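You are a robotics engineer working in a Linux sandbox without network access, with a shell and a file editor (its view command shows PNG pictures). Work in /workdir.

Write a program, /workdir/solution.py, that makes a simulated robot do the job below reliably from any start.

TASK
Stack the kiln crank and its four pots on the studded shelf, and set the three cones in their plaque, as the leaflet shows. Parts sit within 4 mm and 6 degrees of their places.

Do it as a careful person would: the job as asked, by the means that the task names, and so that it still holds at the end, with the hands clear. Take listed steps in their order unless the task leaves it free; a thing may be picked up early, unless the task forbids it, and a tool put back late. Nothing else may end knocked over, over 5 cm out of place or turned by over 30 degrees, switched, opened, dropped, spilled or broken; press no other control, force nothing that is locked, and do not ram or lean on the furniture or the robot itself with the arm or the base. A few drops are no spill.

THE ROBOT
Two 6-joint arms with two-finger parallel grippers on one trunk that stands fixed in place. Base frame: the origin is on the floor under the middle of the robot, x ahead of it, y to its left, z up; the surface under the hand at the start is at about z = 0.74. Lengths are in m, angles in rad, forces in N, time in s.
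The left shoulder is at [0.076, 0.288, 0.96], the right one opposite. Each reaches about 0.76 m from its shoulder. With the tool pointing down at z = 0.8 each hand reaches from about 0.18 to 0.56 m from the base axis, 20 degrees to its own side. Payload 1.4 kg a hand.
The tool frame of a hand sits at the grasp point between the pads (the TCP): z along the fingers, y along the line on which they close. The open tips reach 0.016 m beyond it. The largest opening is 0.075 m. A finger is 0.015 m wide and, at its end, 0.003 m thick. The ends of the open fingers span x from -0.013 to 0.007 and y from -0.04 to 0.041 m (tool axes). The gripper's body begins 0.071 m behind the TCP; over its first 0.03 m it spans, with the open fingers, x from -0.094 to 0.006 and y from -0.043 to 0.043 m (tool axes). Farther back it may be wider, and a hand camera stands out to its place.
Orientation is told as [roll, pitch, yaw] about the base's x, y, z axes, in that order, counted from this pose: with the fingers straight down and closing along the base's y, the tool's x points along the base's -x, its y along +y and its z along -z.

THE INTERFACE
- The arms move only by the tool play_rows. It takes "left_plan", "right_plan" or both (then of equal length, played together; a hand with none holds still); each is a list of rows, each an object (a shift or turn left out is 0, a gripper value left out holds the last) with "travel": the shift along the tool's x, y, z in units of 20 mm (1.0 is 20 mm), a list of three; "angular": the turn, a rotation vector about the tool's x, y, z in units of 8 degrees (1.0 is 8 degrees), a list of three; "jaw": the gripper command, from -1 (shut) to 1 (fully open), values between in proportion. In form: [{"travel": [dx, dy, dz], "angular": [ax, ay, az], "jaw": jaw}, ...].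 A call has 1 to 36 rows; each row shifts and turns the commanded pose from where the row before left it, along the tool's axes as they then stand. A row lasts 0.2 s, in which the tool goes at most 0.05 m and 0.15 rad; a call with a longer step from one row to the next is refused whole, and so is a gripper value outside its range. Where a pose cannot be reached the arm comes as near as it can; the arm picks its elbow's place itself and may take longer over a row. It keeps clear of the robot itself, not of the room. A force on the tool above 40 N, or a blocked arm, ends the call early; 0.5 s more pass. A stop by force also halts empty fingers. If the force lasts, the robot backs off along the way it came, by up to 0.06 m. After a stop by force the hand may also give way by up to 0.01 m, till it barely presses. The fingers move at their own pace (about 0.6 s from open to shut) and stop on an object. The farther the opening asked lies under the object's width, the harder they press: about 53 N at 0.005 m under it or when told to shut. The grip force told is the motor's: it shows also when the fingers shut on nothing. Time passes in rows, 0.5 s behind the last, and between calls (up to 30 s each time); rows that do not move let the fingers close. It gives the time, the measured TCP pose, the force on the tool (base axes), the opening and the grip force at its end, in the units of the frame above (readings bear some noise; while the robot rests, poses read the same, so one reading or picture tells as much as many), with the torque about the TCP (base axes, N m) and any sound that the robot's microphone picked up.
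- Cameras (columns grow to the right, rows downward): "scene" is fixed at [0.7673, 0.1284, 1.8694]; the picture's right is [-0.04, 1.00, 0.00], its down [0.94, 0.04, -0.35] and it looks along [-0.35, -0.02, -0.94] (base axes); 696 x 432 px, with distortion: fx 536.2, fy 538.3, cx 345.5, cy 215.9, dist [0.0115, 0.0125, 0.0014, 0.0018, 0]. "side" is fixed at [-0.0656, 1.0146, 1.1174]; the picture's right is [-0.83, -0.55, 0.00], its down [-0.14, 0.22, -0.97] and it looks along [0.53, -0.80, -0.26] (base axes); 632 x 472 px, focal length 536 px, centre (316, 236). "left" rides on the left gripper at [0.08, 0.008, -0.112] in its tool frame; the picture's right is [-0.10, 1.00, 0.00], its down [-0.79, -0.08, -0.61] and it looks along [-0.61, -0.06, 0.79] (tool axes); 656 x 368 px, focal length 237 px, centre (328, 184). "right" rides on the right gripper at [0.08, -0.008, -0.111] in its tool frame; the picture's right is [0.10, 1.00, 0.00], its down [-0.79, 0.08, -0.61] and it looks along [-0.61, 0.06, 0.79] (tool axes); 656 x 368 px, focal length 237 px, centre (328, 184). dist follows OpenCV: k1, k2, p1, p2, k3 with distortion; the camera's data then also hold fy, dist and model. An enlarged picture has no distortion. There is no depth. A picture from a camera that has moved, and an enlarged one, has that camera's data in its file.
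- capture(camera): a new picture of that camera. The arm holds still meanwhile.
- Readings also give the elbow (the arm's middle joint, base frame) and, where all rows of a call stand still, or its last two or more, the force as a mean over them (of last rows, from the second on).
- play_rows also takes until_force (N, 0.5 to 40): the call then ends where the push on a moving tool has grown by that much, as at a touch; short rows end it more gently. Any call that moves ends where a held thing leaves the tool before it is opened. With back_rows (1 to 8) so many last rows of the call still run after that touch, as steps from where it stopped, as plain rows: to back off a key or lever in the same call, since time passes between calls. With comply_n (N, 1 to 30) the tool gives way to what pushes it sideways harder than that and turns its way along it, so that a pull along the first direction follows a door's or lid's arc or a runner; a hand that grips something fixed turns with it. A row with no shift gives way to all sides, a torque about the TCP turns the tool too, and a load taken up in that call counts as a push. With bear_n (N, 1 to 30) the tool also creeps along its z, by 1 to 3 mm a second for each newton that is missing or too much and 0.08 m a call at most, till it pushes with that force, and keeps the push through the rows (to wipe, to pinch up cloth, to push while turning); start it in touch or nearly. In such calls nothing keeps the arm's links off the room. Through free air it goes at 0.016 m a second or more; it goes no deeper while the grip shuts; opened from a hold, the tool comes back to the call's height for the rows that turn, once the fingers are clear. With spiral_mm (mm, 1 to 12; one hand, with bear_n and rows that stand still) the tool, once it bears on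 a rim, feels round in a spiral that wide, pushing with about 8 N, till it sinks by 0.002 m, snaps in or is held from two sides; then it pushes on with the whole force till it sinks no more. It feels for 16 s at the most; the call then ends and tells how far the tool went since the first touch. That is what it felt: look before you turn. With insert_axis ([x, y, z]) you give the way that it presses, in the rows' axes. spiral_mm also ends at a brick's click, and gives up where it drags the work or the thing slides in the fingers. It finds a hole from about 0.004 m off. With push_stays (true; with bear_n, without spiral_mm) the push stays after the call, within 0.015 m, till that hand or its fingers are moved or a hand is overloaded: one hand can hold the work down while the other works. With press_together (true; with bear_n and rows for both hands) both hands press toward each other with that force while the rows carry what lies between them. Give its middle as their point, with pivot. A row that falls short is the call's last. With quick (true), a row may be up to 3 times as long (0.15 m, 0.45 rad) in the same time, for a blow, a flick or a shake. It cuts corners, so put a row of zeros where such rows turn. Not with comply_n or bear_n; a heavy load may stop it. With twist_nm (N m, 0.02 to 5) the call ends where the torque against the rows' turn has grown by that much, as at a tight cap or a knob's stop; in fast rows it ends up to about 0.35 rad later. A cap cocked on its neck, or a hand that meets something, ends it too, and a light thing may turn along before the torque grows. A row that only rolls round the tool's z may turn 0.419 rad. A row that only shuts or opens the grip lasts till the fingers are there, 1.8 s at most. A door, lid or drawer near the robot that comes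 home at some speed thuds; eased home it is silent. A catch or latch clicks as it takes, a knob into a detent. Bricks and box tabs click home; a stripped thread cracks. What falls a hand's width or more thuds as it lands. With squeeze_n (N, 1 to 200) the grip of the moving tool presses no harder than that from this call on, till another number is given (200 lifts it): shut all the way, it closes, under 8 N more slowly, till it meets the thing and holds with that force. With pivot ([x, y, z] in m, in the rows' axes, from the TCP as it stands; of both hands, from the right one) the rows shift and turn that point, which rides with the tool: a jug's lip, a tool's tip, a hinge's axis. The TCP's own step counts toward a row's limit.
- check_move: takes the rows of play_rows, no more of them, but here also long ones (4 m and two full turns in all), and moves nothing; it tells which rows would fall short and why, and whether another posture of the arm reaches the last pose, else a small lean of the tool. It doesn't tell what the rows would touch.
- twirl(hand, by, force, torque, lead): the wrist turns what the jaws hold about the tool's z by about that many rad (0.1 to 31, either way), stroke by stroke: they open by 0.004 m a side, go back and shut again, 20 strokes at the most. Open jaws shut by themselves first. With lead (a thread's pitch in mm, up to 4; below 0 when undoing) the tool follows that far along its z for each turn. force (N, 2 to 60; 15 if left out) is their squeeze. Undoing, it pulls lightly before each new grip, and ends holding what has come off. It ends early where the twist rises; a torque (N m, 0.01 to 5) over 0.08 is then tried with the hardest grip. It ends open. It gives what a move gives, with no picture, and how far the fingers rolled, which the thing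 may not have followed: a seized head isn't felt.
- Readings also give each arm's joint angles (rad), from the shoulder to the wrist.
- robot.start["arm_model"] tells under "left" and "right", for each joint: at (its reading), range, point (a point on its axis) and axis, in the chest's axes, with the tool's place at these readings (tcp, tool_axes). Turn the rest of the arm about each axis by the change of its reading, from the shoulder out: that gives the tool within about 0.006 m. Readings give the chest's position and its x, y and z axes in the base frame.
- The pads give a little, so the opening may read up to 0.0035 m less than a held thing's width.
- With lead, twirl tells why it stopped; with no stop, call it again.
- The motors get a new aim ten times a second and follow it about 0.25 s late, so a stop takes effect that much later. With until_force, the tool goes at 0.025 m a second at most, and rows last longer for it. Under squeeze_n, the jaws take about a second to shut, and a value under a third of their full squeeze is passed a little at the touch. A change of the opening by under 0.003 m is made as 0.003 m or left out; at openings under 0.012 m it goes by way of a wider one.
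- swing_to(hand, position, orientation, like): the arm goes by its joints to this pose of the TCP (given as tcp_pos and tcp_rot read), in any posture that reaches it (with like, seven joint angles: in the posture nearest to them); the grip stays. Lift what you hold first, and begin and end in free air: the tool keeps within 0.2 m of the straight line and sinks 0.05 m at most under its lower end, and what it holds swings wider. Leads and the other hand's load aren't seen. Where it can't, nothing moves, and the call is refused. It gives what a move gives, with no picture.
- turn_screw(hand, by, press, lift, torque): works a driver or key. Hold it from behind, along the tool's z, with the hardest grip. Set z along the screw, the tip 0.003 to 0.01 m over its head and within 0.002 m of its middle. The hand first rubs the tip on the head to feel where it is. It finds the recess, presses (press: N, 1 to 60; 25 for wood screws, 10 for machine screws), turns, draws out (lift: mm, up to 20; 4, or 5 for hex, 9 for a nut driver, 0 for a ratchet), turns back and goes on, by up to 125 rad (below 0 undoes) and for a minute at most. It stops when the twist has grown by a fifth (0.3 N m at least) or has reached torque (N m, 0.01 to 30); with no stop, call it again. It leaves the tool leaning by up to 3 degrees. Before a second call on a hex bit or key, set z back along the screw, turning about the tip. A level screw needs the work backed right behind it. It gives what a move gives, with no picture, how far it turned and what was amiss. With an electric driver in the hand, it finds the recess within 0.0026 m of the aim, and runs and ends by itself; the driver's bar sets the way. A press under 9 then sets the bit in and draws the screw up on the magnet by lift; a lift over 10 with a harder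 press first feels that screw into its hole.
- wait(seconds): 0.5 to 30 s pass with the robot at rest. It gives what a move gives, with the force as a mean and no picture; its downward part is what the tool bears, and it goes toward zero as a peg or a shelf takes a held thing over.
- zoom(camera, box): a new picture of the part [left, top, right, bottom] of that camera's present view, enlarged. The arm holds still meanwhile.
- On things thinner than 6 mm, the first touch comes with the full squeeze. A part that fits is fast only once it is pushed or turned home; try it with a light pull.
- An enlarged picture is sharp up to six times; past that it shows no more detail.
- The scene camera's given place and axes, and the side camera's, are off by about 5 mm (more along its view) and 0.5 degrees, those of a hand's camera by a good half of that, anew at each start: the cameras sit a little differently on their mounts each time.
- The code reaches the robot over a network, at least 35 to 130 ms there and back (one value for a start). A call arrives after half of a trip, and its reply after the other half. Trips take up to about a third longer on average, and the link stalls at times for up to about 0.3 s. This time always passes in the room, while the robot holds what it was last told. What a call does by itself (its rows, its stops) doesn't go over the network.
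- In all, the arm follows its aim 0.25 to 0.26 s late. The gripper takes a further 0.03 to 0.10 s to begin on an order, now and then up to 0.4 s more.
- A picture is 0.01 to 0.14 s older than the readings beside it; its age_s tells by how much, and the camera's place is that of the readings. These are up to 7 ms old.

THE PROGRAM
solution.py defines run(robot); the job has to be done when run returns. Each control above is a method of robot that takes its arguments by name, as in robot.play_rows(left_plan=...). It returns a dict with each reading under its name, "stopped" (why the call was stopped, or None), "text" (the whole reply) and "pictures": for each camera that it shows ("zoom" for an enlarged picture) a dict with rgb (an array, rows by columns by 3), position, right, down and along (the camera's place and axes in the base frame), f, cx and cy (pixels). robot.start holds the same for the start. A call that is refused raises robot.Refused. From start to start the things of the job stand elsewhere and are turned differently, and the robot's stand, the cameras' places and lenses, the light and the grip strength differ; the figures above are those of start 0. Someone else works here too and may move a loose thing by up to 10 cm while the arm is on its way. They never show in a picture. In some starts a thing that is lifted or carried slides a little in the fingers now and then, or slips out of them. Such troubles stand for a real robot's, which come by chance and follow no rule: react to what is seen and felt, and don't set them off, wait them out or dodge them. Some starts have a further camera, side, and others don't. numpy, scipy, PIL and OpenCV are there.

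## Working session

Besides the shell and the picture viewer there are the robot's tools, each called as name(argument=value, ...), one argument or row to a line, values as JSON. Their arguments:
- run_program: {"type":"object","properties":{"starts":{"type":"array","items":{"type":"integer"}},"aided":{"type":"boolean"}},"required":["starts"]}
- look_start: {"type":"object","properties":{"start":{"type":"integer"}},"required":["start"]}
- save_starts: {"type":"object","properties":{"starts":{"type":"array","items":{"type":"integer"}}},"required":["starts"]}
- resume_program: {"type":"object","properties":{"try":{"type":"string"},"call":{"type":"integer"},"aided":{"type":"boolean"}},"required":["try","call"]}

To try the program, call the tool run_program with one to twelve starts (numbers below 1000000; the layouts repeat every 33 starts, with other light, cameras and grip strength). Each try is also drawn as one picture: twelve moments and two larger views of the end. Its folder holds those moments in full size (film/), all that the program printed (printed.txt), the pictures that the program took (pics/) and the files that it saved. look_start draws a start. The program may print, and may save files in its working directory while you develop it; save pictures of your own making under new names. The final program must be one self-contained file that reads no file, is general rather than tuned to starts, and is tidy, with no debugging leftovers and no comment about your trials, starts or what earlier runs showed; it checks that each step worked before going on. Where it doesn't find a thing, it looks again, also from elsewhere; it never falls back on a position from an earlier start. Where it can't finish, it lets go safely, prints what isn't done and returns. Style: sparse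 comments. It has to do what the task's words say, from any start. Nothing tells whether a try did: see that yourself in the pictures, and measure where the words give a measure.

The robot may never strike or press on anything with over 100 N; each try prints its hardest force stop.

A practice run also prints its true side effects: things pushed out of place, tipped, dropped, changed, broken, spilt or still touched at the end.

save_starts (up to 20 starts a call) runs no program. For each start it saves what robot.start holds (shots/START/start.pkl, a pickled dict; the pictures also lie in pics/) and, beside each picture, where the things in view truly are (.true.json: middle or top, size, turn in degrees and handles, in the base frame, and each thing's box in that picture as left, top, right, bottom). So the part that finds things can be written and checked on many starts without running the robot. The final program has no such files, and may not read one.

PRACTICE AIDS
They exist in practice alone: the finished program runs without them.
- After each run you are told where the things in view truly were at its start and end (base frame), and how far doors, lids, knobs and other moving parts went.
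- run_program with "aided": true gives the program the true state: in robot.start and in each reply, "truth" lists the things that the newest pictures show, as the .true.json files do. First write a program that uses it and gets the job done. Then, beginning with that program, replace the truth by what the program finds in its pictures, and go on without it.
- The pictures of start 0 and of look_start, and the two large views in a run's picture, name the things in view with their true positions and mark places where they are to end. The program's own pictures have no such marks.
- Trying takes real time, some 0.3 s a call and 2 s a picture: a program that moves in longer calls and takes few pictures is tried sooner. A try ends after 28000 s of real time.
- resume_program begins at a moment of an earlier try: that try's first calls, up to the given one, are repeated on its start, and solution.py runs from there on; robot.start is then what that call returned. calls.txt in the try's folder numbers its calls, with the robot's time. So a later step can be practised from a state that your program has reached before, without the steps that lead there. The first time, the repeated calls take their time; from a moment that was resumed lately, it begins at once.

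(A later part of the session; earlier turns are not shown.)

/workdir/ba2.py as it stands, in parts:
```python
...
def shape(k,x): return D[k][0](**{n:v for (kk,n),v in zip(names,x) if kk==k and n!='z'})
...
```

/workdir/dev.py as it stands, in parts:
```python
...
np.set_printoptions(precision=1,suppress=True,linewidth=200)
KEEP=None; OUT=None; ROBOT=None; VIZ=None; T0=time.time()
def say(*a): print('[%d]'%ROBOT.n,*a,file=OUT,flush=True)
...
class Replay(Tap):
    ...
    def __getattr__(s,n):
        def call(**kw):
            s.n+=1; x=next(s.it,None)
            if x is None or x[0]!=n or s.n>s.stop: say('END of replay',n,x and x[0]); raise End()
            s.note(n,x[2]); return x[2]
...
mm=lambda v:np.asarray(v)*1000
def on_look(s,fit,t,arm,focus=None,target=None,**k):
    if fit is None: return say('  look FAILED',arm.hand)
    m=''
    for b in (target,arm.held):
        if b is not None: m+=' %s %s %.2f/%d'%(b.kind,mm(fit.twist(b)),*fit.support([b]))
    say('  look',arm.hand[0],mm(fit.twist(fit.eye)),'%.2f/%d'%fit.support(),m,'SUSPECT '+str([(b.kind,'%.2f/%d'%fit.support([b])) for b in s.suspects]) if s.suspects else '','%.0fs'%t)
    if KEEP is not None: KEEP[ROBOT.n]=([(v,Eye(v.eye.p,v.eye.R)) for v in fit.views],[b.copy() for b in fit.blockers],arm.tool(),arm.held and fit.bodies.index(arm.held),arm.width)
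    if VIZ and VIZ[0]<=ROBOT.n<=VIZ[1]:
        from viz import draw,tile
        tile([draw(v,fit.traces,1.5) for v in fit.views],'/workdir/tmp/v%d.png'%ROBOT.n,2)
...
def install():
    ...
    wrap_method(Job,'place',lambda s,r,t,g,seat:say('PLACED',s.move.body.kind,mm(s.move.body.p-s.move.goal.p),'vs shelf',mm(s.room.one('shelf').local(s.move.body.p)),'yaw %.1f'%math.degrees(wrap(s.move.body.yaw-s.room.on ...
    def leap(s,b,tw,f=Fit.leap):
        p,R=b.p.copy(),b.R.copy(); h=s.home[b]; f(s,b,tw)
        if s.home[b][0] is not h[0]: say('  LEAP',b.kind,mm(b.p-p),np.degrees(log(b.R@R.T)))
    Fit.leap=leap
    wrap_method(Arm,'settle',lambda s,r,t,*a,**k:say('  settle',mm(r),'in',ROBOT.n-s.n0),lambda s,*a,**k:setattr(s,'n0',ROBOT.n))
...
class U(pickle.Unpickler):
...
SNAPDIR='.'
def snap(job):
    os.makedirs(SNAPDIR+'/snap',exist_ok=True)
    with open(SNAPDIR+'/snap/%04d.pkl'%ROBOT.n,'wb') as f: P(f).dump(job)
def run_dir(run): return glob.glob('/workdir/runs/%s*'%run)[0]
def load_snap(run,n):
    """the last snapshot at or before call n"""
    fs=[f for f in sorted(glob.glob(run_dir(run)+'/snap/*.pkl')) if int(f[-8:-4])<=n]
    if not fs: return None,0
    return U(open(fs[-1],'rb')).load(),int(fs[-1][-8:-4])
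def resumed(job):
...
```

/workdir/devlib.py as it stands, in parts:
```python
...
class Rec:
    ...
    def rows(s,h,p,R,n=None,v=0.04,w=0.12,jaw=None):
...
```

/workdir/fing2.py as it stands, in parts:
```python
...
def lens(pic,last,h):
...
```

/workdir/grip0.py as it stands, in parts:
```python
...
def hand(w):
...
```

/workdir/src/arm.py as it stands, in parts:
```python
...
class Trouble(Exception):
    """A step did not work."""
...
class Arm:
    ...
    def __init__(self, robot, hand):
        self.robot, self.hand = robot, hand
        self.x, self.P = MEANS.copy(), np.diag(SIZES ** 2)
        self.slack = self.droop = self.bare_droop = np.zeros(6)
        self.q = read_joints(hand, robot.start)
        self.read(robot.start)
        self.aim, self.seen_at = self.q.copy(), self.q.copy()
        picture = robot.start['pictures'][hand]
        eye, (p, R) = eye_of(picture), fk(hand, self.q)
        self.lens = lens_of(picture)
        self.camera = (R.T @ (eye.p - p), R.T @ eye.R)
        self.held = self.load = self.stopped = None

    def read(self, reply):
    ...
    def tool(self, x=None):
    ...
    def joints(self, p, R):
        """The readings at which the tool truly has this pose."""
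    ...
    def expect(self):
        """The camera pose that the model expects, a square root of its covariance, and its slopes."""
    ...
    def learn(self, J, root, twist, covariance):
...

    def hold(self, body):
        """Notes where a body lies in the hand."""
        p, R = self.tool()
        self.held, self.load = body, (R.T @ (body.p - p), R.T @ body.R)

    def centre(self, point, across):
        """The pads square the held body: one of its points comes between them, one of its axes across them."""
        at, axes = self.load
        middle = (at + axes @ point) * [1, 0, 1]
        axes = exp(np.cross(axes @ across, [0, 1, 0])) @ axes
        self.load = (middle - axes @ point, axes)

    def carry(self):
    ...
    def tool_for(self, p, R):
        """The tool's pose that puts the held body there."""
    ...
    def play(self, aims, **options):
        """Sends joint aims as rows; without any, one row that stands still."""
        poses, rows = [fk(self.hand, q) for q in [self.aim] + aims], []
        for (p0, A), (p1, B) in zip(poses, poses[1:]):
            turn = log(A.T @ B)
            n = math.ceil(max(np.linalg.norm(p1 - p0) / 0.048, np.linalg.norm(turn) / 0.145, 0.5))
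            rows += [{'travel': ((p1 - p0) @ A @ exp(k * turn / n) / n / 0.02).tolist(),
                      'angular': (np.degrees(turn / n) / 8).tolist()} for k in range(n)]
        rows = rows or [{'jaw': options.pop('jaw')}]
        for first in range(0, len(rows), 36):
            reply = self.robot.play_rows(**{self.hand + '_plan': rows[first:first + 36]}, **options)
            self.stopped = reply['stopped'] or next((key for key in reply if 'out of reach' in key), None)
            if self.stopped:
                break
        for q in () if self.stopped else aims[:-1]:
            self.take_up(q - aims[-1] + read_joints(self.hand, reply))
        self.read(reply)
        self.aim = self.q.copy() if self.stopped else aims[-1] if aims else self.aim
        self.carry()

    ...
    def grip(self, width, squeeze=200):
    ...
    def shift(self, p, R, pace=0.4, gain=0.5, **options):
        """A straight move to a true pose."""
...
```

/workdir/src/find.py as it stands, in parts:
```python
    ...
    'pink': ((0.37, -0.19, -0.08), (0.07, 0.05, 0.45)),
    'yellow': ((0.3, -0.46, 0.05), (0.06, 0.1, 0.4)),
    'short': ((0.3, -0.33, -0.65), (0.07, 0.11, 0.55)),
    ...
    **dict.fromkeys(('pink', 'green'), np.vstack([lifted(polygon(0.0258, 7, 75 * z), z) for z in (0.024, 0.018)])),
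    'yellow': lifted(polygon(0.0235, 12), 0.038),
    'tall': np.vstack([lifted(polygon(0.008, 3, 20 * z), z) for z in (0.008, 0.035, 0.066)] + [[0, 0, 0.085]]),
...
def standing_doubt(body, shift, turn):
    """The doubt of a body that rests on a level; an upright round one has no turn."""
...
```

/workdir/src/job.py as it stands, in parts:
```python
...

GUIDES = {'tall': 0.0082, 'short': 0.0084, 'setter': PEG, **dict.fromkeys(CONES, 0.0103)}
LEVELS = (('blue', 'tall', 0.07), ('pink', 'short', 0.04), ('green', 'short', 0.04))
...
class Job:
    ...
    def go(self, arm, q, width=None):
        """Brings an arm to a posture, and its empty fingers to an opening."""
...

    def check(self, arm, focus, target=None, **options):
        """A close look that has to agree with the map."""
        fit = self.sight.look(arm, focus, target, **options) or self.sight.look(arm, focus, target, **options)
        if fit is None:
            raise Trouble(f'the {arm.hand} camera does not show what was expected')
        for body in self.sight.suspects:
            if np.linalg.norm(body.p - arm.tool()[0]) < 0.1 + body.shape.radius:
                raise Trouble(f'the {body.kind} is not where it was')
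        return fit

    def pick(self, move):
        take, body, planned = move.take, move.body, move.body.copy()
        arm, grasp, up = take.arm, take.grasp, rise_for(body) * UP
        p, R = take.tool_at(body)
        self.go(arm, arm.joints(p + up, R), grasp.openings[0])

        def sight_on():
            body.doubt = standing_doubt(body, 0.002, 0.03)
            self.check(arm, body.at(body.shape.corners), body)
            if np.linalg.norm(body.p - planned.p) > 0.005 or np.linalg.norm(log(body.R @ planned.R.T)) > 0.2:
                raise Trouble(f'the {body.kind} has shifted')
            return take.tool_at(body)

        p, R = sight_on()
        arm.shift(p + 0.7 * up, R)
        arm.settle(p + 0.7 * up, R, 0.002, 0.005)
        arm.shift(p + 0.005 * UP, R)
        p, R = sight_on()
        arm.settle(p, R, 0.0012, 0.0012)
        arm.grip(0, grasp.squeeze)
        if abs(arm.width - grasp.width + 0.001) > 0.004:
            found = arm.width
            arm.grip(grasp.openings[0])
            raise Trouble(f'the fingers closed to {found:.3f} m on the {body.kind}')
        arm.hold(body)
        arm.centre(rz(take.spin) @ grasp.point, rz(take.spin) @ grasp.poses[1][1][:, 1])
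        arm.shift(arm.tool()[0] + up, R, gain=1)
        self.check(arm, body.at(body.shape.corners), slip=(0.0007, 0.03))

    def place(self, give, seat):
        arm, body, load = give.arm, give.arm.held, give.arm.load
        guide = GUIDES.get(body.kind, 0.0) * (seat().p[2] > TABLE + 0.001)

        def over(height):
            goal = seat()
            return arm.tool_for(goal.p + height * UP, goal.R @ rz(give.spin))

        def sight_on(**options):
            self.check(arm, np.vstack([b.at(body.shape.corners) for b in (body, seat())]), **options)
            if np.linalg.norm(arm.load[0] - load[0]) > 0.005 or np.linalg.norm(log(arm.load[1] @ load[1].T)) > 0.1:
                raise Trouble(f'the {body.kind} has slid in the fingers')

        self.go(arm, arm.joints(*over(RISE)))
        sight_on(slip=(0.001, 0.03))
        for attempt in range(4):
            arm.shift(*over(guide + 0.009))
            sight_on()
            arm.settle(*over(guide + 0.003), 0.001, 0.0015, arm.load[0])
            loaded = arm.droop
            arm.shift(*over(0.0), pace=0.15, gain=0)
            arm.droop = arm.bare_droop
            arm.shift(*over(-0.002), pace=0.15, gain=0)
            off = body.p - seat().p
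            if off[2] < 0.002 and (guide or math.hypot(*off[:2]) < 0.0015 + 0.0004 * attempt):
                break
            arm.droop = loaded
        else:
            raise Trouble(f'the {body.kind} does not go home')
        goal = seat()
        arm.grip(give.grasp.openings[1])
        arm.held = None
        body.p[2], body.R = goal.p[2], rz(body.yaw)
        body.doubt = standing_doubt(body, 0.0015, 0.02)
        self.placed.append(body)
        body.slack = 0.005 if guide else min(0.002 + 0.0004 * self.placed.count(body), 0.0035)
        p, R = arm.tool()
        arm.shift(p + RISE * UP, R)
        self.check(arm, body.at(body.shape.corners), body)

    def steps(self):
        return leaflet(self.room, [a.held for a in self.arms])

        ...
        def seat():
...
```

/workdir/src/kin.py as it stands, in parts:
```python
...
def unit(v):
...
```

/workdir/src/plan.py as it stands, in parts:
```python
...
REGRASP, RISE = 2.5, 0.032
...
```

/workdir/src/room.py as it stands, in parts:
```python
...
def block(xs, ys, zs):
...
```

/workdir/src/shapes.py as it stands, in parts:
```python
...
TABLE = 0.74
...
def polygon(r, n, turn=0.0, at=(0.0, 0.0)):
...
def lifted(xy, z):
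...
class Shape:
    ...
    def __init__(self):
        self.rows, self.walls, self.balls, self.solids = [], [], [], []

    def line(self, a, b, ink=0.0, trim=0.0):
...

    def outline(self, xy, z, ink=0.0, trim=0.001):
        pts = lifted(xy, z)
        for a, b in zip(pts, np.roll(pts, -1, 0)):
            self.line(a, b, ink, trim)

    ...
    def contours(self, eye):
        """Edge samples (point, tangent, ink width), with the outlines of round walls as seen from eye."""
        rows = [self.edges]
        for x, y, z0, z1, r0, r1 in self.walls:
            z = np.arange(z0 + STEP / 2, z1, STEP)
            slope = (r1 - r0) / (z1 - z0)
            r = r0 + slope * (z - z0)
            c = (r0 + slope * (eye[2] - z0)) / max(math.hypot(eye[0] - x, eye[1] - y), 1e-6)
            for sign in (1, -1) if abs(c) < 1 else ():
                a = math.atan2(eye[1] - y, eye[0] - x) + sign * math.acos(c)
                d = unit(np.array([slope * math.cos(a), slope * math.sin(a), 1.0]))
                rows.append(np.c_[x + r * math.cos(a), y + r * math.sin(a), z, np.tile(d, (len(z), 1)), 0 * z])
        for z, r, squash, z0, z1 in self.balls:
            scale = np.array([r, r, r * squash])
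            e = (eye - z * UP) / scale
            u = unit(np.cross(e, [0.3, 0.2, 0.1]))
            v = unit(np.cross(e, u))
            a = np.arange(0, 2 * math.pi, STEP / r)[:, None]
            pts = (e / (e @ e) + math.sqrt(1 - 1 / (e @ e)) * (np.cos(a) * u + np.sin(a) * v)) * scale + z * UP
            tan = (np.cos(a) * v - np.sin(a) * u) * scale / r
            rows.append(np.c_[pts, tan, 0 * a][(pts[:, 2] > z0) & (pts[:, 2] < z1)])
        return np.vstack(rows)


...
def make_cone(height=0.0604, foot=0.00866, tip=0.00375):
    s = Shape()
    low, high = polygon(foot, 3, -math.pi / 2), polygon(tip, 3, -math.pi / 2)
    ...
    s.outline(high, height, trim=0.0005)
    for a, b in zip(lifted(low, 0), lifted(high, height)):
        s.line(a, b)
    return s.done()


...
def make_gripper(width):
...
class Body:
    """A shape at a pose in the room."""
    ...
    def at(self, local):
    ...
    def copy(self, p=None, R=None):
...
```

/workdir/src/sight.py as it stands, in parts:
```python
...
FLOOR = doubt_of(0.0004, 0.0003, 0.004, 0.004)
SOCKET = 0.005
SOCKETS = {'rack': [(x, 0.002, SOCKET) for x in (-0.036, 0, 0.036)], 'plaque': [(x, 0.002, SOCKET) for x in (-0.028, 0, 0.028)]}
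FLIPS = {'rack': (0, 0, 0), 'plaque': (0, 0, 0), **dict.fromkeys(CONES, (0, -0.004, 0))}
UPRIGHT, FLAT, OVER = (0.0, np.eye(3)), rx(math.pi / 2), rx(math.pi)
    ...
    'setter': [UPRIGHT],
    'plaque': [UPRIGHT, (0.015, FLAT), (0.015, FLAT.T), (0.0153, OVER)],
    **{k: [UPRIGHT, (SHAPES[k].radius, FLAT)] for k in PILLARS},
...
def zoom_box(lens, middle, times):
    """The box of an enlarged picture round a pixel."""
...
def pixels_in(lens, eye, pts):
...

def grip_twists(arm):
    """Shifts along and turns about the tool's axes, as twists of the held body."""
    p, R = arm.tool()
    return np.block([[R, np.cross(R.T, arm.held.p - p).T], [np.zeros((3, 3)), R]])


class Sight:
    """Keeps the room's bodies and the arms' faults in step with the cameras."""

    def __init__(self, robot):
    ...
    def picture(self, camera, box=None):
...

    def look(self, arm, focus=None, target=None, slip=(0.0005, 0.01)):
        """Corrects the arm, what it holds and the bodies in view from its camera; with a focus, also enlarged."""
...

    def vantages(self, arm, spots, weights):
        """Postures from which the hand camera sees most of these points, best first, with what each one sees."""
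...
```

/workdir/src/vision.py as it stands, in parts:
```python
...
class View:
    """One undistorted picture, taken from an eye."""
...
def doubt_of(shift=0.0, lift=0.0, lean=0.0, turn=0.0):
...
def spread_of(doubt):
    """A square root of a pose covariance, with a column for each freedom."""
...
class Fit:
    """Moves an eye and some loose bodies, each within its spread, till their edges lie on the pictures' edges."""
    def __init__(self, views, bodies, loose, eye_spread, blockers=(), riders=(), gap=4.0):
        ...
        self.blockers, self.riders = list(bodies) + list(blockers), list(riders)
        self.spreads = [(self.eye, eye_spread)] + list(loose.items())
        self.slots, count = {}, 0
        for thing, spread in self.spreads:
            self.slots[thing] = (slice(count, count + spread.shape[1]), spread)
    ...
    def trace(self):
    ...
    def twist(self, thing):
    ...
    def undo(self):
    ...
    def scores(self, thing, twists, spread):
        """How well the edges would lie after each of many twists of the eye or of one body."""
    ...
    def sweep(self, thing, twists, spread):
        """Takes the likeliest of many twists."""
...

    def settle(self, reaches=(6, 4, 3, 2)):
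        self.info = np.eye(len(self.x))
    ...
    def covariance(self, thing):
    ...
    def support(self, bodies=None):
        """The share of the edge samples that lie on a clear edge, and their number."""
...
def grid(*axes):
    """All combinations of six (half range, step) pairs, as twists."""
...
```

```bash
cd /workdir && python - <<'E'
def sub(f,a,b,n=1):
    s=open(f'src/{f}.py').read(); assert s.count(a)>=1,(f,a); open(f'src/{f}.py','w').write(s.replace(a,b) if n==0 else s.replace(a,b,n))
sub('shapes',"self.rows, self.walls, self.balls, self.solids = [], [], [], []","self.rows, self.ridges, self.walls, self.balls, self.solids = [], [], [], [], []")
sub('shapes',"""    def outline(self, xy""","""    def ridge(self, a, b):
        \"\"\"An edge of the last solid that is left out where it shows close beside the outline.\"\"\"
        self.line(a, b)
        planes = self.solids[-1].planes
        self.ridges.append((self.rows.pop(), planes[np.abs(planes @ np.r_[(a + b) / 2, 1]) < 1e-6]))

    def outline(self, xy""")
sub('shapes',"""        rows = [self.edges]
""","""        rows = [self.edges]
        for ridge, planes in self.ridges:
            facing = planes @ np.r_[eye, 1] / np.linalg.norm(eye)
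            if facing.min() < 0 < facing.max() or facing.min() > 0.3:
                rows.append(ridge)
""")
sub('shapes',"""lifted(high, height)):
        s.line(a, b)""","""lifted(high, height)):
        s.ridge(a, b)""")
sub('find',"""    'yellow': ((0.3, -0.46, 0.05), (0.06, 0.1, 0.4)),""","""    'yellow': ((0.29, -0.42, 0.08), (0.055, 0.11, 0.42)),""")
sub('find',"lifted(polygon(0.0235, 12), 0.038)","lifted(polygon(0.025, 12), 0.032)")
s=open('src/vision.py').read()
a=s.index("    def leap("); b=s.index("    def settle(")
s=s[:a]+'''    def anchor(self, body, p, R):
        """Counts a body's spread from another pose than the one it has."""
        part, spread = self.slots[body]
        self.home[body], self.x[part] = (p, R), np.linalg.pinv(spread) @ np.r_[body.p - p, log(body.R @ R.T)]

    def leap(self, body, twists, gain=0.08, spread=None):
        """Moves a body beyond its spread by the best of some twists, if it fits clearly better there."""
        d = twists[self.scores(body, twists, 2).argmax()]
        if spread is None and np.abs(d / doubt_of(0.002, 0.002, 0.07, 0.07)).max() < 1:
            return False
        x, (p, R), slot, before = self.x.copy(), self.home[body], self.slots[body], self.support([body])[0]
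        d, self.x[slot[0]] = d + self.twist(body), 0
        self.home[body], self.slots[body] = (p + d[:3], exp(d[3:]) @ R), slot if spread is None else (slot[0], spread)
        share, count = self.again((4, 3, 2)).support([body])
        if share >= max(before + gain, 0.5) and count >= 20:
            return True
        self.x, self.home[body], self.slots[body] = x, (p, R), slot
        self.again((3, 2))
        return False

    def again(self, reaches):
        self.place()
        self.trace()
        return self.settle(reaches)

    def without(self, bodies):
        """Settles anew with no regard to some bodies."""
        everything = self.bodies, self.blockers
        self.bodies, self.blockers = ([b for b in some if b not in bodies] for some in everything)
        self.again((5, 3, 2))
        self.bodies, self.blockers = everything
        self.trace()

'''+s[b:]
s=s.replace("""        self.spreads = [(self.eye, eye_spread)] + list(loose.items())
        self.slots, count = {}, 0
        for thing, spread in self.spreads:""","""        self.slots, count = {}, 0
        for thing, spread in {self.eye: eye_spread, **loose}.items():""")
open('src/vision.py','w').write(s)

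sub('arm','''    def hold(self, body):
        """Notes where a body lies in the hand."""
        p, R = self.tool()
        self.held, self.load = body, (R.T @ (body.p - p), R.T @ body.R)
''','''    def hold(self, body, anew=True):
        """Notes where a body lies in the hand; anew, also as the place where it was gripped."""
        p, R = self.tool()
        self.held, self.load = body, (R.T @ (body.p - p), R.T @ body.R)
        self.gripped = self.load if anew else self.gripped
''')
sub('arm',"self.load = (middle - axes @ point, axes)","self.load = self.gripped = (middle - axes @ point, axes)")
sub('arm',"self.held = self.load = self.stopped = None","self.held = self.load = self.gripped = self.stopped = None")
sub('arm',"""            reply = self.robot.play_rows(**{self.hand + '_plan': rows[first:first + 36]}, **options)
""","""            try:
                reply = self.robot.play_rows(**{self.hand + '_plan': rows[first:first + 36]}, **options)
            except self.robot.Refused as refusal:
                raise Trouble(f'a move of the {self.hand} arm was refused: {refusal}')
""")

s=open('src/sight.py').read()
a=s.index("def grip_twists"); b=s.index("class Sight")
s=s[:a]+'''def grip_twists(arm):
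    """Twists of the held body: shifts downward, outward and across the pads, and turns about those ways."""
    p, R = arm.tool()
    out = unit(np.cross(R[:, 1], UP))
    ways = np.c_[np.cross(R[:, 1], out), out, R[:, 1]]
    return np.block([[ways, np.cross(ways.T, arm.held.p - p).T], [np.zeros((3, 3)), ways]])


'''+s[b:]
a=s.index("    def look("); b=s.index("    def vantages")
s=s[:a]+'''    def align(self, arm, eye, root):
        """Fits the map and what the hand holds to a new picture from the hand's camera."""
        arm.carry()
        view, held, (p, R) = View(self.picture(arm.hand), eye), arm.held, arm.tool()
        riders = [Body('gripper', make_gripper(arm.width), p, R)]
        bodies = [b for b in self.room.bodies if np.linalg.norm(b.p - eye.p) < 0.55]
        loose = {b: spread_of(b.doubt) for b in bodies}
        if held is not None:
            loose[held] = grip_twists(arm) * (CONE_PLAY if held.kind in CONES else PLAY)
            riders.append(held)
        fit = Fit([view], bodies, loose, root, riders[:1], riders, gap=3)
        if held is not None:
            fit.anchor(held, p + R @ arm.gripped[0], R @ arm.gripped[1])
        if blur_of(root) > LOST:
            fit.sweep(eye, grid(0, 0, 0, *[(0.12, 0.02)] * 3), 6)
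            fit.sweep(eye, grid(*[(0.024, 0.012)] * 2, (0.012, 0.012), *[(0.04, 0.02)] * 3), 5)
        if blur_of(root) > 0.006:
            fit.sweep(eye, grid(*[(0.006, 0.006)] * 3, *[(0.03, 0.01)] * 3), 3)
        return fit.settle((6, 5, 4, 3, 2))

    def chase(self, fit, body, wanted):
        """Tries a standing body the other way round, and a little way off if it is wanted or fits badly."""
        share, count = fit.support([body])
        if count < 60 and not wanted or np.linalg.norm(body.p - fit.eye.p) > 0.28:
            return
        if body.kind in FLIPS and body.lean < 0.1 and (wanted or body.kind == 'rack'):
            fit.leap(body, np.r_[body.R @ FLIPS[body.kind], math.pi * UP][None], 0.05)
        turn = (0.3, min(0.1, 0.0015 / body.shape.radius)) if body.doubt[5] else 0
        twists = grid((0.012, 0.0012), (0.012, 0.0012), 0, 0, 0, turn)
        if wanted:
            fit.leap(body, twists, 0.06)
        elif share < 0.45:
            fit.leap(body, twists, 0.25, spread_of(standing_doubt(body, 0.002, 0.03)))

    def look(self, arm, focus=(), target=None):
        """Corrects the arm, what it holds and the bodies in view from its camera; a focus is also seen enlarged."""
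        eye, root, J = arm.expect()
        fit, held = self.align(arm, eye, root), arm.held
        standing = [b for b in fit.bodies if b is not held]
        for body in standing if blur_of(root) < LOST else ():
            self.chase(fit, body, body is target)
        slid = held is not None and fit.leap(held, grid((0.018, 0.001), 0, 0, 0, 0, (0.45, 0.03)) @ grip_twists(arm).T)
        if focus:
            uv = pixels_in(arm.lens, eye, np.vstack([b.at(b.shape.corners) for b in focus]))
            times = float(np.clip((arm.lens[2] / (np.ptp(uv, axis=0) + 16)).min(), 1.6, 4))
            box = zoom_box(arm.lens, (uv.min(0) + uv.max(0)) / 2, times)
            fit.views.append(View(self.picture(arm.hand, box), eye))
            fit.again((6, 4, 3, 2))
        astray = [b for b in standing for share, count in [fit.support([b])]
                  if share < 0.35 and count > 30 and np.linalg.norm(b.p - eye.p) < 0.4]
        if astray:
            fit.without(astray)
        share, count = fit.support([b for b in standing if b not in astray])
        proven = share >= 0.5 and count >= 60 * (1 + len(astray))
        if not proven and (blur_of(root) > LOST or len(astray) > 2 or (count >= 60 and share < 0.45)):
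            fit.undo()
            return None
        arm.learn(J, root, fit.twist(eye), fit.covariance(eye))
        if held is not None:
            arm.hold(held, slid)
        self.suspects.update(astray)
        for body in standing:
            share, count = fit.support([body])
            if share > 0.55 and count > 15:
                self.suspects.discard(body)
                body.doubt = np.maximum(np.sqrt(np.diag(fit.covariance(body))), FLOOR) * (body.doubt > 0)
        return fit

'''+s[b:]
s=s.replace("""SOCKET = 0.005
""","""PLAY = np.array([0.0012, 0.0006, 0.0004, 0.008, 0.008, 0.025])  # how a held part may lie off its grip
CONE_PLAY = np.array([0.001, 0.0004, 0.0004, 0.015, 0.04, 0.008])
LOST, SOCKET = 0.015, 0.0048
""")
s=s.replace("""def grip_twists""",'''def blur_of(root):
    """The doubt of a camera's direction."""
    return np.linalg.norm(root[3:], axis=1).max()


def grip_twists''')
s=s.replace("(0.0153, OVER)","(0.0159, OVER)")
open('src/sight.py','w').write(s)

s=open('src/job.py').read()
s=s.replace("**dict.fromkeys(CONES, 0.0103)}","**dict.fromkeys(CONES, 0.0159 - SOCKET)}")
s=s.replace("""    def check(self, arm, focus, target=None, **options):""","""    def check(self, arm, focus, target=None):""")
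s=s.replace("self.sight.look(arm, focus, target, **options) or self.sight.look(arm, focus, target, **options)","self.sight.look(arm, focus, target) or self.sight.look(arm, focus, target)")
s=s.replace("self.check(arm, body.at(body.shape.corners), body)","self.check(arm, [body], body)")
s=s.replace("self.check(arm, body.at(body.shape.corners), slip=(0.0007, 0.03))","self.check(arm, [body])")
a=s.index("    def place("); b=s.index("    def steps(")
s=s[:a]+'''    def place(self, give, seat):
        arm, body, load = give.arm, give.arm.held, give.arm.load
        guide, aside = GUIDES.get(body.kind, 0.0) * (seat().p[2] > TABLE + 0.001), np.zeros(3)

        def over(height):
            goal = seat()
            return arm.tool_for(goal.p + height * UP + aside, goal.R @ rz(give.spin))

        def sight_on():
            self.check(arm, [body, seat()])
            if np.linalg.norm(arm.load[0] - load[0]) > 0.005 or np.linalg.norm(log(arm.load[1] @ load[1].T)) > 0.1:
                raise Trouble(f'the {body.kind} has slid in the fingers')

        def lower(attempt):
            if guide:
                arm.shift(*over(guide - 0.004), pace=0.15, gain=0)
                if body.p[2] - seat().p[2] > guide - 0.0018 and (attempt < 3 or body.kind in CONES):
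                    return False
            arm.shift(*over(0.0), pace=0.15, gain=0)
            arm.droop = arm.bare_droop
            arm.shift(*over(-0.002), pace=0.15, gain=0)
            off = body.p - seat().p
            high = 0.005 if guide and body.kind in CONES else 0.002
            return off[2] < high and (guide or math.hypot(*off[:2]) < 0.0015 + 0.0004 * attempt)

        self.go(arm, arm.joints(*over(RISE)))
        sight_on()
        for attempt, beyond in enumerate((0, -0.0018, 0.0018, 0, -0.003, 0.003)):
            aside = unit((body.p - arm.eye().p) * [1, 1, 0]) * beyond * (guide > 0)
            arm.shift(*over(guide + 0.009))
            sight_on()
            arm.settle(*over(guide + 0.003), 0.0007 if body.kind in CONES else 0.001, 0.0015, arm.load[0])
            loaded = arm.droop
            if lower(attempt):
                break
            arm.droop = loaded
        else:
            raise Trouble(f'the {body.kind} does not go home')
        goal = seat()
        arm.grip(give.grasp.openings[1])
        arm.held = None
        body.p[2], body.R = goal.p[2], rz(body.yaw)
        body.doubt = standing_doubt(body, 0.0015, 0.02)
        self.placed.append(body)
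        body.slack = 0.005 if guide else min(0.002 + 0.0004 * self.placed.count(body), 0.0035)
        p, R = arm.tool()
        arm.shift(p + RISE * UP, R)
        self.check(arm, [body], body)

'''+s[b:]
open('src/job.py','w').write(s)
s=open('dev.py').read()
s=s.replace("def on_look(s,fit,t,arm,focus=None,target=None,**k):","def on_look(s,fit,t,arm,focus=None,target=None):")
s=s.replace("""    def leap(s,b,tw,f=Fit.leap):
        p,R=b.p.copy(),b.R.copy(); h=s.home[b]; f(s,b,tw)
        if s.home[b][0] is not h[0]: say('  LEAP',b.kind,mm(b.p-p),np.degrees(log(b.R@R.T)))
""","""    def leap(s,b,*a,f=Fit.leap):
        p,R=b.p.copy(),b.R.copy(); s0=s.support([b])[0]; r=f(s,b,*a)
        if r: say('  LEAP',b.kind,mm(b.p-p),np.degrees(log(b.R@R.T)),'%.2f->%.2f/%d'%(s0,*s.support([b])))
        return r
""")
s=s.replace("    return U(open(fs[-1],'rb')).load(),int(fs[-1][-8:-4])","    job=U(open(fs[-1],'rb')).load()\n    for a in job.arms: a.__dict__.setdefault('gripped',a.load)\n    return job,int(fs[-1][-8:-4])")
open('dev.py','w').write(s)
E
for r in "349 375" "376 402" "403 429" "286 312" "571 601"; do python dev.py 012_start0 $r | grep -vE "shift miss|settle" | cut -c1-170; done
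```

```text
[349] PICK green left [565.8 140.1 890. ] -> [563.1 140.6 890. ] tilt 35 pt [ 0.  0. 17.] cost 0.8+1.4
[353]   look l [-0.1 -0.5  0.1  0.   0.8 -0.3] 0.80/1539  green [-0.5  0.4  0.   0.   0.   0. ] 0.79/791  2s
[357]   look l [-0.2 -0.4  0.4 -0.9 -0.1  0.2] 0.75/1933  green [0.1 0.  0.  0.  0.  0. ] 0.71/814  2s
[359]   grip 54.0 30.6
[362]   look l [ 0.4  1.4  0.5  1.1 -1.   1.4] 0.73/1369  green [-2.   0.2  0.3 -0.6 22.4  0.5] 0.64/702  1s
[365]   look l [ 0.1 -0.6  0.3  1.   0.1 -0.1] 0.77/1656  green [-1.8  0.8  0.3  8.9 23.2 -0. ] 0.72/585  2s
[368]   look l [-1.2 -1.4  0.  -0.5  0.5 -1.4] 0.73/1755  green [-2.   0.9  0.3  8.  24.2  0.3] 0.67/672  2s
[375] END of replay play_rows capture
[376] PICK short left [639.3 -12.  740. ] -> [634.8 137.8 890. ] tilt 54 pt [ 0.  0. 26.] cost 0.4+0.1
[380]   look l [ 0.2 -0.4  0.  -0.8  0.4 -0.1] 0.86/1238  short [-0.  -0.3  0.   0.   0.   0. ] 0.85/489  1s
[384]   look l [-0.   0.   0.1 -0.3  0.   0.5] 0.78/1125  short [ 0.1 -0.2  0.   0.   0.   0. ] 0.85/441  2s
[389] END of replay play_rows capture
[403] PICK short left [ 608.1 -114.   740. ] -> [530.2 204.1 890. ] tilt 54 pt [ 0.  0. 26.] cost 0.7+0.0
[407]   look l [ 0.1  0.1 -0.   0.2 -0.1  0. ] 0.89/483  short [-0.8 -0.8  0.   0.   0.   0. ] 0.89/483  1s
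[411]   look l [-0.  -0.   0.5 -0.2 -0.2 -0. ] 0.86/439  short [0.5 0.  0.  0.  0.  0. ] 0.86/439  1s
[415] END of replay play_rows capture
[286] PICK setter left [550.1 339.4 740. ] -> [563.7 140.4 878. ] tilt 41 pt [ 0. 44.  6.] cost 0.0+0.0
[290]   look l [ 1.  -0.1  0.4  0.5  1.5  1.4] 0.84/1683  setter [ 0.9 -0.8  0.   0.   0.   2.7] 0.98/799  2s
[294]   look l [ 0.1 -1.1 -0.3 -0.5  0.5 -0.4] 0.90/1883  setter [-0.3 -0.   0.   0.   0.  -0.7] 0.95/1200  1s
[297]   grip 21.2 41.4
[300]   look l [-0.5  0.1 -0.5 -0.   0.7 -0.7] 0.80/1848  setter [  1.2   0.1  -0.5  -4.7   3.9 -13.5] 0.78/1135  1s
[302]   LEAP setter [ 1.9 -0.1 -2.3] [-0.5 -4.1 -0.7] 0.20->0.78/563
[303]   look l [ 0.1 -0.2  0.4  1.   1.4 -0.1] 0.79/1632  setter [  0.8  -0.1  -0.2  -8.7 -13.4 -15.1] 0.75/1163  2s
[306]   look l [-0.2 -0.2  0.4  0.5  0.3 -0.3] 0.82/1681  setter [ 0.1  0.  -0.1 -4.8 -1.2 -5.2] 0.78/1165  1s
[312] END of replay play_rows capture
[571] PICK red left [322.6 -53.3 745. ] -> [462.1 173.2 760.8] tilt 35 pt [ 0.  -1.5 42. ] cost 0.8+0.2
[576]   look l [-0.1  0.4  0.1  0.3 -0.   0.1] 0.94/659  red [-0.   0.3  0.   0.   0.   0.5] 0.94/177  2s
[579] END of replay play_rows capture
```

```bash
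cd /workdir && python - <<'E'
s=open('dev.py').read()
s=s.replace("""            s.n+=1; x=next(s.it,None)
            if x is None""","""            x=s.__dict__.pop('ahead',None) or next(s.it,None)
            if x and x[0] in('capture','zoom') and n=='play_rows' and s.__dict__.get('spare',0)<8: s.ahead=x; s.spare=s.__dict__.get('spare',0)+1; return s.lastmove
            s.spare=0; s.n+=1
            while x and x[0]=='play_rows' and n=='capture':
                for a in ARMS: a.read(x[2])
                s.lastmove=x[2]; x=next(s.it,None); s.n+=1
            if x and x[0]=='play_rows': s.lastmove=x[2]
            if x is None""")
s=s.replace("KEEP=None;","ARMS=[]; KEEP=None;")
s=s.replace("def snap(job):\n","def snap(job):\n    ARMS[:]=job.arms\n")
open('dev.py','w').write(s)
E
for r in  "376 402" "403 429" "571 601"; do python dev.py 012_start0 $r -v | grep -vE "shift miss|settle" | cut -c1-170; done; python dev.py 012_start0 349 369 -v >/dev/null; python montage.py tmp/a.png 1 0.8 tmp/v362.png tmp/v585.png tmp/v597.png
```

```text
[376] PICK short left [639.3 -12.  740. ] -> [634.8 137.8 890. ] tilt 54 pt [ 0.  0. 26.] cost 0.4+0.1
[380]   look l [ 0.2 -0.4  0.  -0.8  0.4 -0.1] 0.86/1238  short [-0.  -0.3  0.   0.   0.   0. ] 0.85/489  1s
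[384]   look l [-0.   0.   0.1 -0.3  0.   0.5] 0.78/1125  short [ 0.1 -0.2  0.   0.   0.   0. ] 0.85/441  1s
[388]   grip 23.8 31.5
[390]   look l [ 0.2  0.6 -0.3 -0.4  0.4  0.9] 0.61/988  short [-0.2 -0.  -0.1  0.1  2.8 -0.1] 0.11/341  1s
[393]   look l [ 0.  -0.5  0.5 -0.3  0.1  0. ] 0.50/708  short [-0.3 -0.1 -0.1 -0.5  2.7 -0.2] 0.12/264  1s
[396]   look l [ 0.2 -0.2 -0.3 -0.3  0.1  0.1] 0.46/601  short [-0.8 -0.2 -1.3 -1.1 11.1 -0.4] 0.15/144  1s
[401]   release at [636.1 135.4 884.8] force [-1.1  0.5  0. ]
[402]   LEAP green [-0.2 -2.   0. ] [0. 0. 0.] 0.38->0.75/153
[403] END of replay zoom zoom
[403] PICK short left [ 608.1 -114.   740. ] -> [530.2 204.1 890. ] tilt 54 pt [ 0.  0. 26.] cost 0.7+0.0
[407]   look l [ 0.1  0.1 -0.   0.2 -0.1  0. ] 0.89/483  short [-0.8 -0.8  0.   0.   0.   0. ] 0.89/483  1s
[411]   look l [-0.  -0.   0.5 -0.2 -0.2 -0. ] 0.86/439  short [0.5 0.  0.  0.  0.  0. ] 0.86/439  0s
[414]   grip 23.8 31.7
[416]   look l [0. 0. 0. 0. 0. 0.] 0.21/346  short [-1.   0.7 -0.3  7.8 12.3  0.2] 0.21/346  1s
[419]   look l [-0.  -0.1  0.1 -0.8 -0.4 -0.1] 0.62/1699  short [-1.   0.3 -0.6  4.3 12.1 -0.2] 0.20/378  2s
[422]   look l [-0.2  0.9  0.6 -0.  -0.7  0.3] 0.66/1728  short [-1.   0.2  0.4  3.3 11.4 -0.2] 0.20/336 SUSPECT [('short', '0.23/52')] 2s
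[429]   LEAP short [ 0.1 -0.1 -2.8] [-0. -0. -0.] 0.59->0.86/127
[430] END of replay zoom zoom
[571] PICK red left [322.6 -53.3 745. ] -> [462.1 173.2 760.8] tilt 35 pt [ 0.  -1.5 42. ] cost 0.8+0.2
[576]   look l [-0.1  0.4  0.1  0.3 -0.   0.1] 0.94/659  red [-0.   0.3  0.   0.   0.   0.5] 0.94/177  2s
[580]   look l [-1.  -0.4  0.4 -0.1 -0.  -0.4] 0.93/823  red [0.4 0.1 0.  0.  0.  6.7] 0.93/158  1s
[583]   grip 8.3 22.2
[584]   LEAP rack [-0.  0.  0.] [  0.   0. 180.] 0.73->0.80/122
[585]   look l [-0.   0.2 -0.3  0.1 -0.1  0.1] 0.64/425  red [  2.1  -0.3   0.   -3.5 -24.2   0.5] 0.26/161  1s
[588]   look l [-0.   0.2  0.3  0.1 -0.   0. ] 0.38/317  red [  6.6  -1.    0.4 -11.4 -76.6  -0.3] 0.17/219  1s
[589] END of replay play_rows wait
```

```bash
cd /workdir && python - <<'E'
s=open('dev.py').read()
a=s.index("            x=s.__dict__.pop('ahead'"); b=s.index("            if x is None or")
s=s[:a]+"""            kind=lambda n,kw:n if n!='play_rows' else 'grip' if 'squeeze_n' in kw else 'move'
            x=s.__dict__.pop('ahead',None) or next(s.it,None); want=kind(n,kw)
            if x and kind(*x[:2])!='move' and want=='move' and s.__dict__.get('spare',0)<8: s.ahead=x; s.spare=s.__dict__.get('spare',0)+1; return s.lastmove
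            s.spare=0; s.n+=1
            while x and kind(*x[:2])=='move' and want!='move':
                for a in ARMS: a.read(x[2]); a.carry()
                s.lastmove=x[2]; x=next(s.it,None); s.n+=1
            if x and x[0]=='play_rows': s.lastmove=x[2]
"""+s[b:]
open('dev.py','w').write(s)
s=open('src/sight.py').read()
s=s.replace("""        slid = held is not None and fit.leap(held, grid((0.018, 0.001), 0, 0, 0, 0, (0.45, 0.03)) @ grip_twists(arm).T)
""","""        slid = held is not None and fit.leap(held, SLIDES @ grip_twists(arm).T)
        if held is not None and fit.support([held])[0] < 0.45:
            slid |= fit.leap(held, FAR_SLIDES @ grip_twists(arm).T, 0.2)
""")
s=s.replace("LOST, SOCKET =","""SLIDES = grid((0.018, 0.001), 0, 0, 0, 0, (0.45, 0.03))
FAR_SLIDES = grid((0.03, 0.0015), (0.012, 0.002), 0, 0, 0, (0.9, 0.05))
LOST, SOCKET =""")
open('src/sight.py','w').write(s)
E
for r in  "376 402" "403 429" "571 601"; do python dev.py 012_start0 $r -v | grep -vE "shift miss|settle" | cut -c1-170; done; python dev.py 012_start0 349 369 -v >/dev/null; python montage.py tmp/a.png 1 0.8 tmp/v362.png tmp/v585.png tmp/v588.png
```

```text
[376] PICK short left [639.3 -12.  740. ] -> [634.8 137.8 890. ] tilt 54 pt [ 0.  0. 26.] cost 0.4+0.1
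[380]   look l [ 0.2 -0.4  0.  -0.8  0.4 -0.1] 0.86/1238  short [-0.  -0.3  0.   0.   0.   0. ] 0.85/489  1s
[384]   look l [-0.   0.   0.1 -0.3  0.   0.5] 0.78/1125  short [ 0.1 -0.2  0.   0.   0.   0. ] 0.85/441  2s
[387]   grip 23.8 31.5
[390]   look l [ 0.2  0.7 -0.3 -0.3  0.4  0.9] 0.89/919  short [ 0.9 -0.1  0.9 -0.3 -0.6 -0.2] 0.94/271  1s
[393]   look l [ 0.1 -0.6  0.4 -0.3  0.   0.1] 0.79/652  short [ 0.6 -0.   0.9  0.1  2.3 -0.1] 0.94/208  1s
[396]   look l [ 0.2 -0.2 -0.7 -0.2  0.2  0.1] 0.65/626  short [-0.2  0.1  0.7  0.4  7.3  0.1] 0.90/171  1s
[399]   release at [634.5 138.7 889.3] force [ 0.  -0.2  0.3]
[403] END of replay zoom zoom
[403] PICK short left [ 608.1 -114.   740. ] -> [530.2 204.1 890. ] tilt 54 pt [ 0.  0. 26.] cost 0.7+0.0
[407]   look l [ 0.1  0.1 -0.   0.2 -0.1  0. ] 0.89/483  short [-0.8 -0.8  0.   0.   0.   0. ] 0.89/483  1s
[411]   look l [-0.  -0.   0.5 -0.2 -0.2 -0. ] 0.86/439  short [0.5 0.  0.  0.  0.  0. ] 0.86/439  1s
[413]   grip 23.8 26.3
[415]   LEAP short [ 1.7 -1.  -8.6] [-1.5 -2.8 -0. ] 0.47->0.94/102
[416]   look l [0. 0. 0. 0. 0. 0.] 0.92/347  short [-0.6  0.4 -0.2 20.9 29.6  0.2] 0.92/347  1s
[419]   look l [ 0.  -0.   0.2 -0.4 -0.1 -0.4] 0.81/1766  short [ 0.4 -0.3  0.1 -1.9  5.3 -0.1] 0.93/315  1s
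[422]   look l [-0.1  0.8  0.2  0.1 -0.7  0.1] 0.81/1803  short [ 0.1 -0.2  0.1 -0.5  9.9 -0.1] 0.88/350  1s
[426]   release at [531.3 204.2 890.7] force [-1.3  1.1  2.7]
[430] END of replay zoom zoom
[571] PICK red left [322.6 -53.3 745. ] -> [462.1 173.2 760.8] tilt 35 pt [ 0.  -1.5 42. ] cost 0.8+0.2
[576]   look l [-0.1  0.4  0.1  0.3 -0.   0.1] 0.94/659  red [-0.   0.3  0.   0.   0.   0.5] 0.94/177  2s
[580]   look l [-1.  -0.4  0.4 -0.1 -0.  -0.4] 0.93/823  red [0.4 0.1 0.  0.  0.  6.7] 0.93/158  2s
[582]   grip 8.3 22.6
[584]   LEAP rack [ 0. -0.  0.] [  0.   0. 180.] 0.69->0.81/130
[585]   look l [-0.1  0.2 -0.4  0.2 -0.1  0.1] 0.87/432  red [  1.2  -0.3   1.3  -5.8 -29.7   3.4] 0.87/155  1s
[587]   LEAP red [-0.6 -2.4 -1.2] [-3.3  0.7  0.1] 0.77->0.96/37
[588]   look l [ 0.9  0.9 -0.1  0.5 -0.4  0. ] 0.95/228  red [-0.2  0.4 -0.4  2.9 -0.2  8.1] 0.98/130  1s
[589] END of replay capture wait
```

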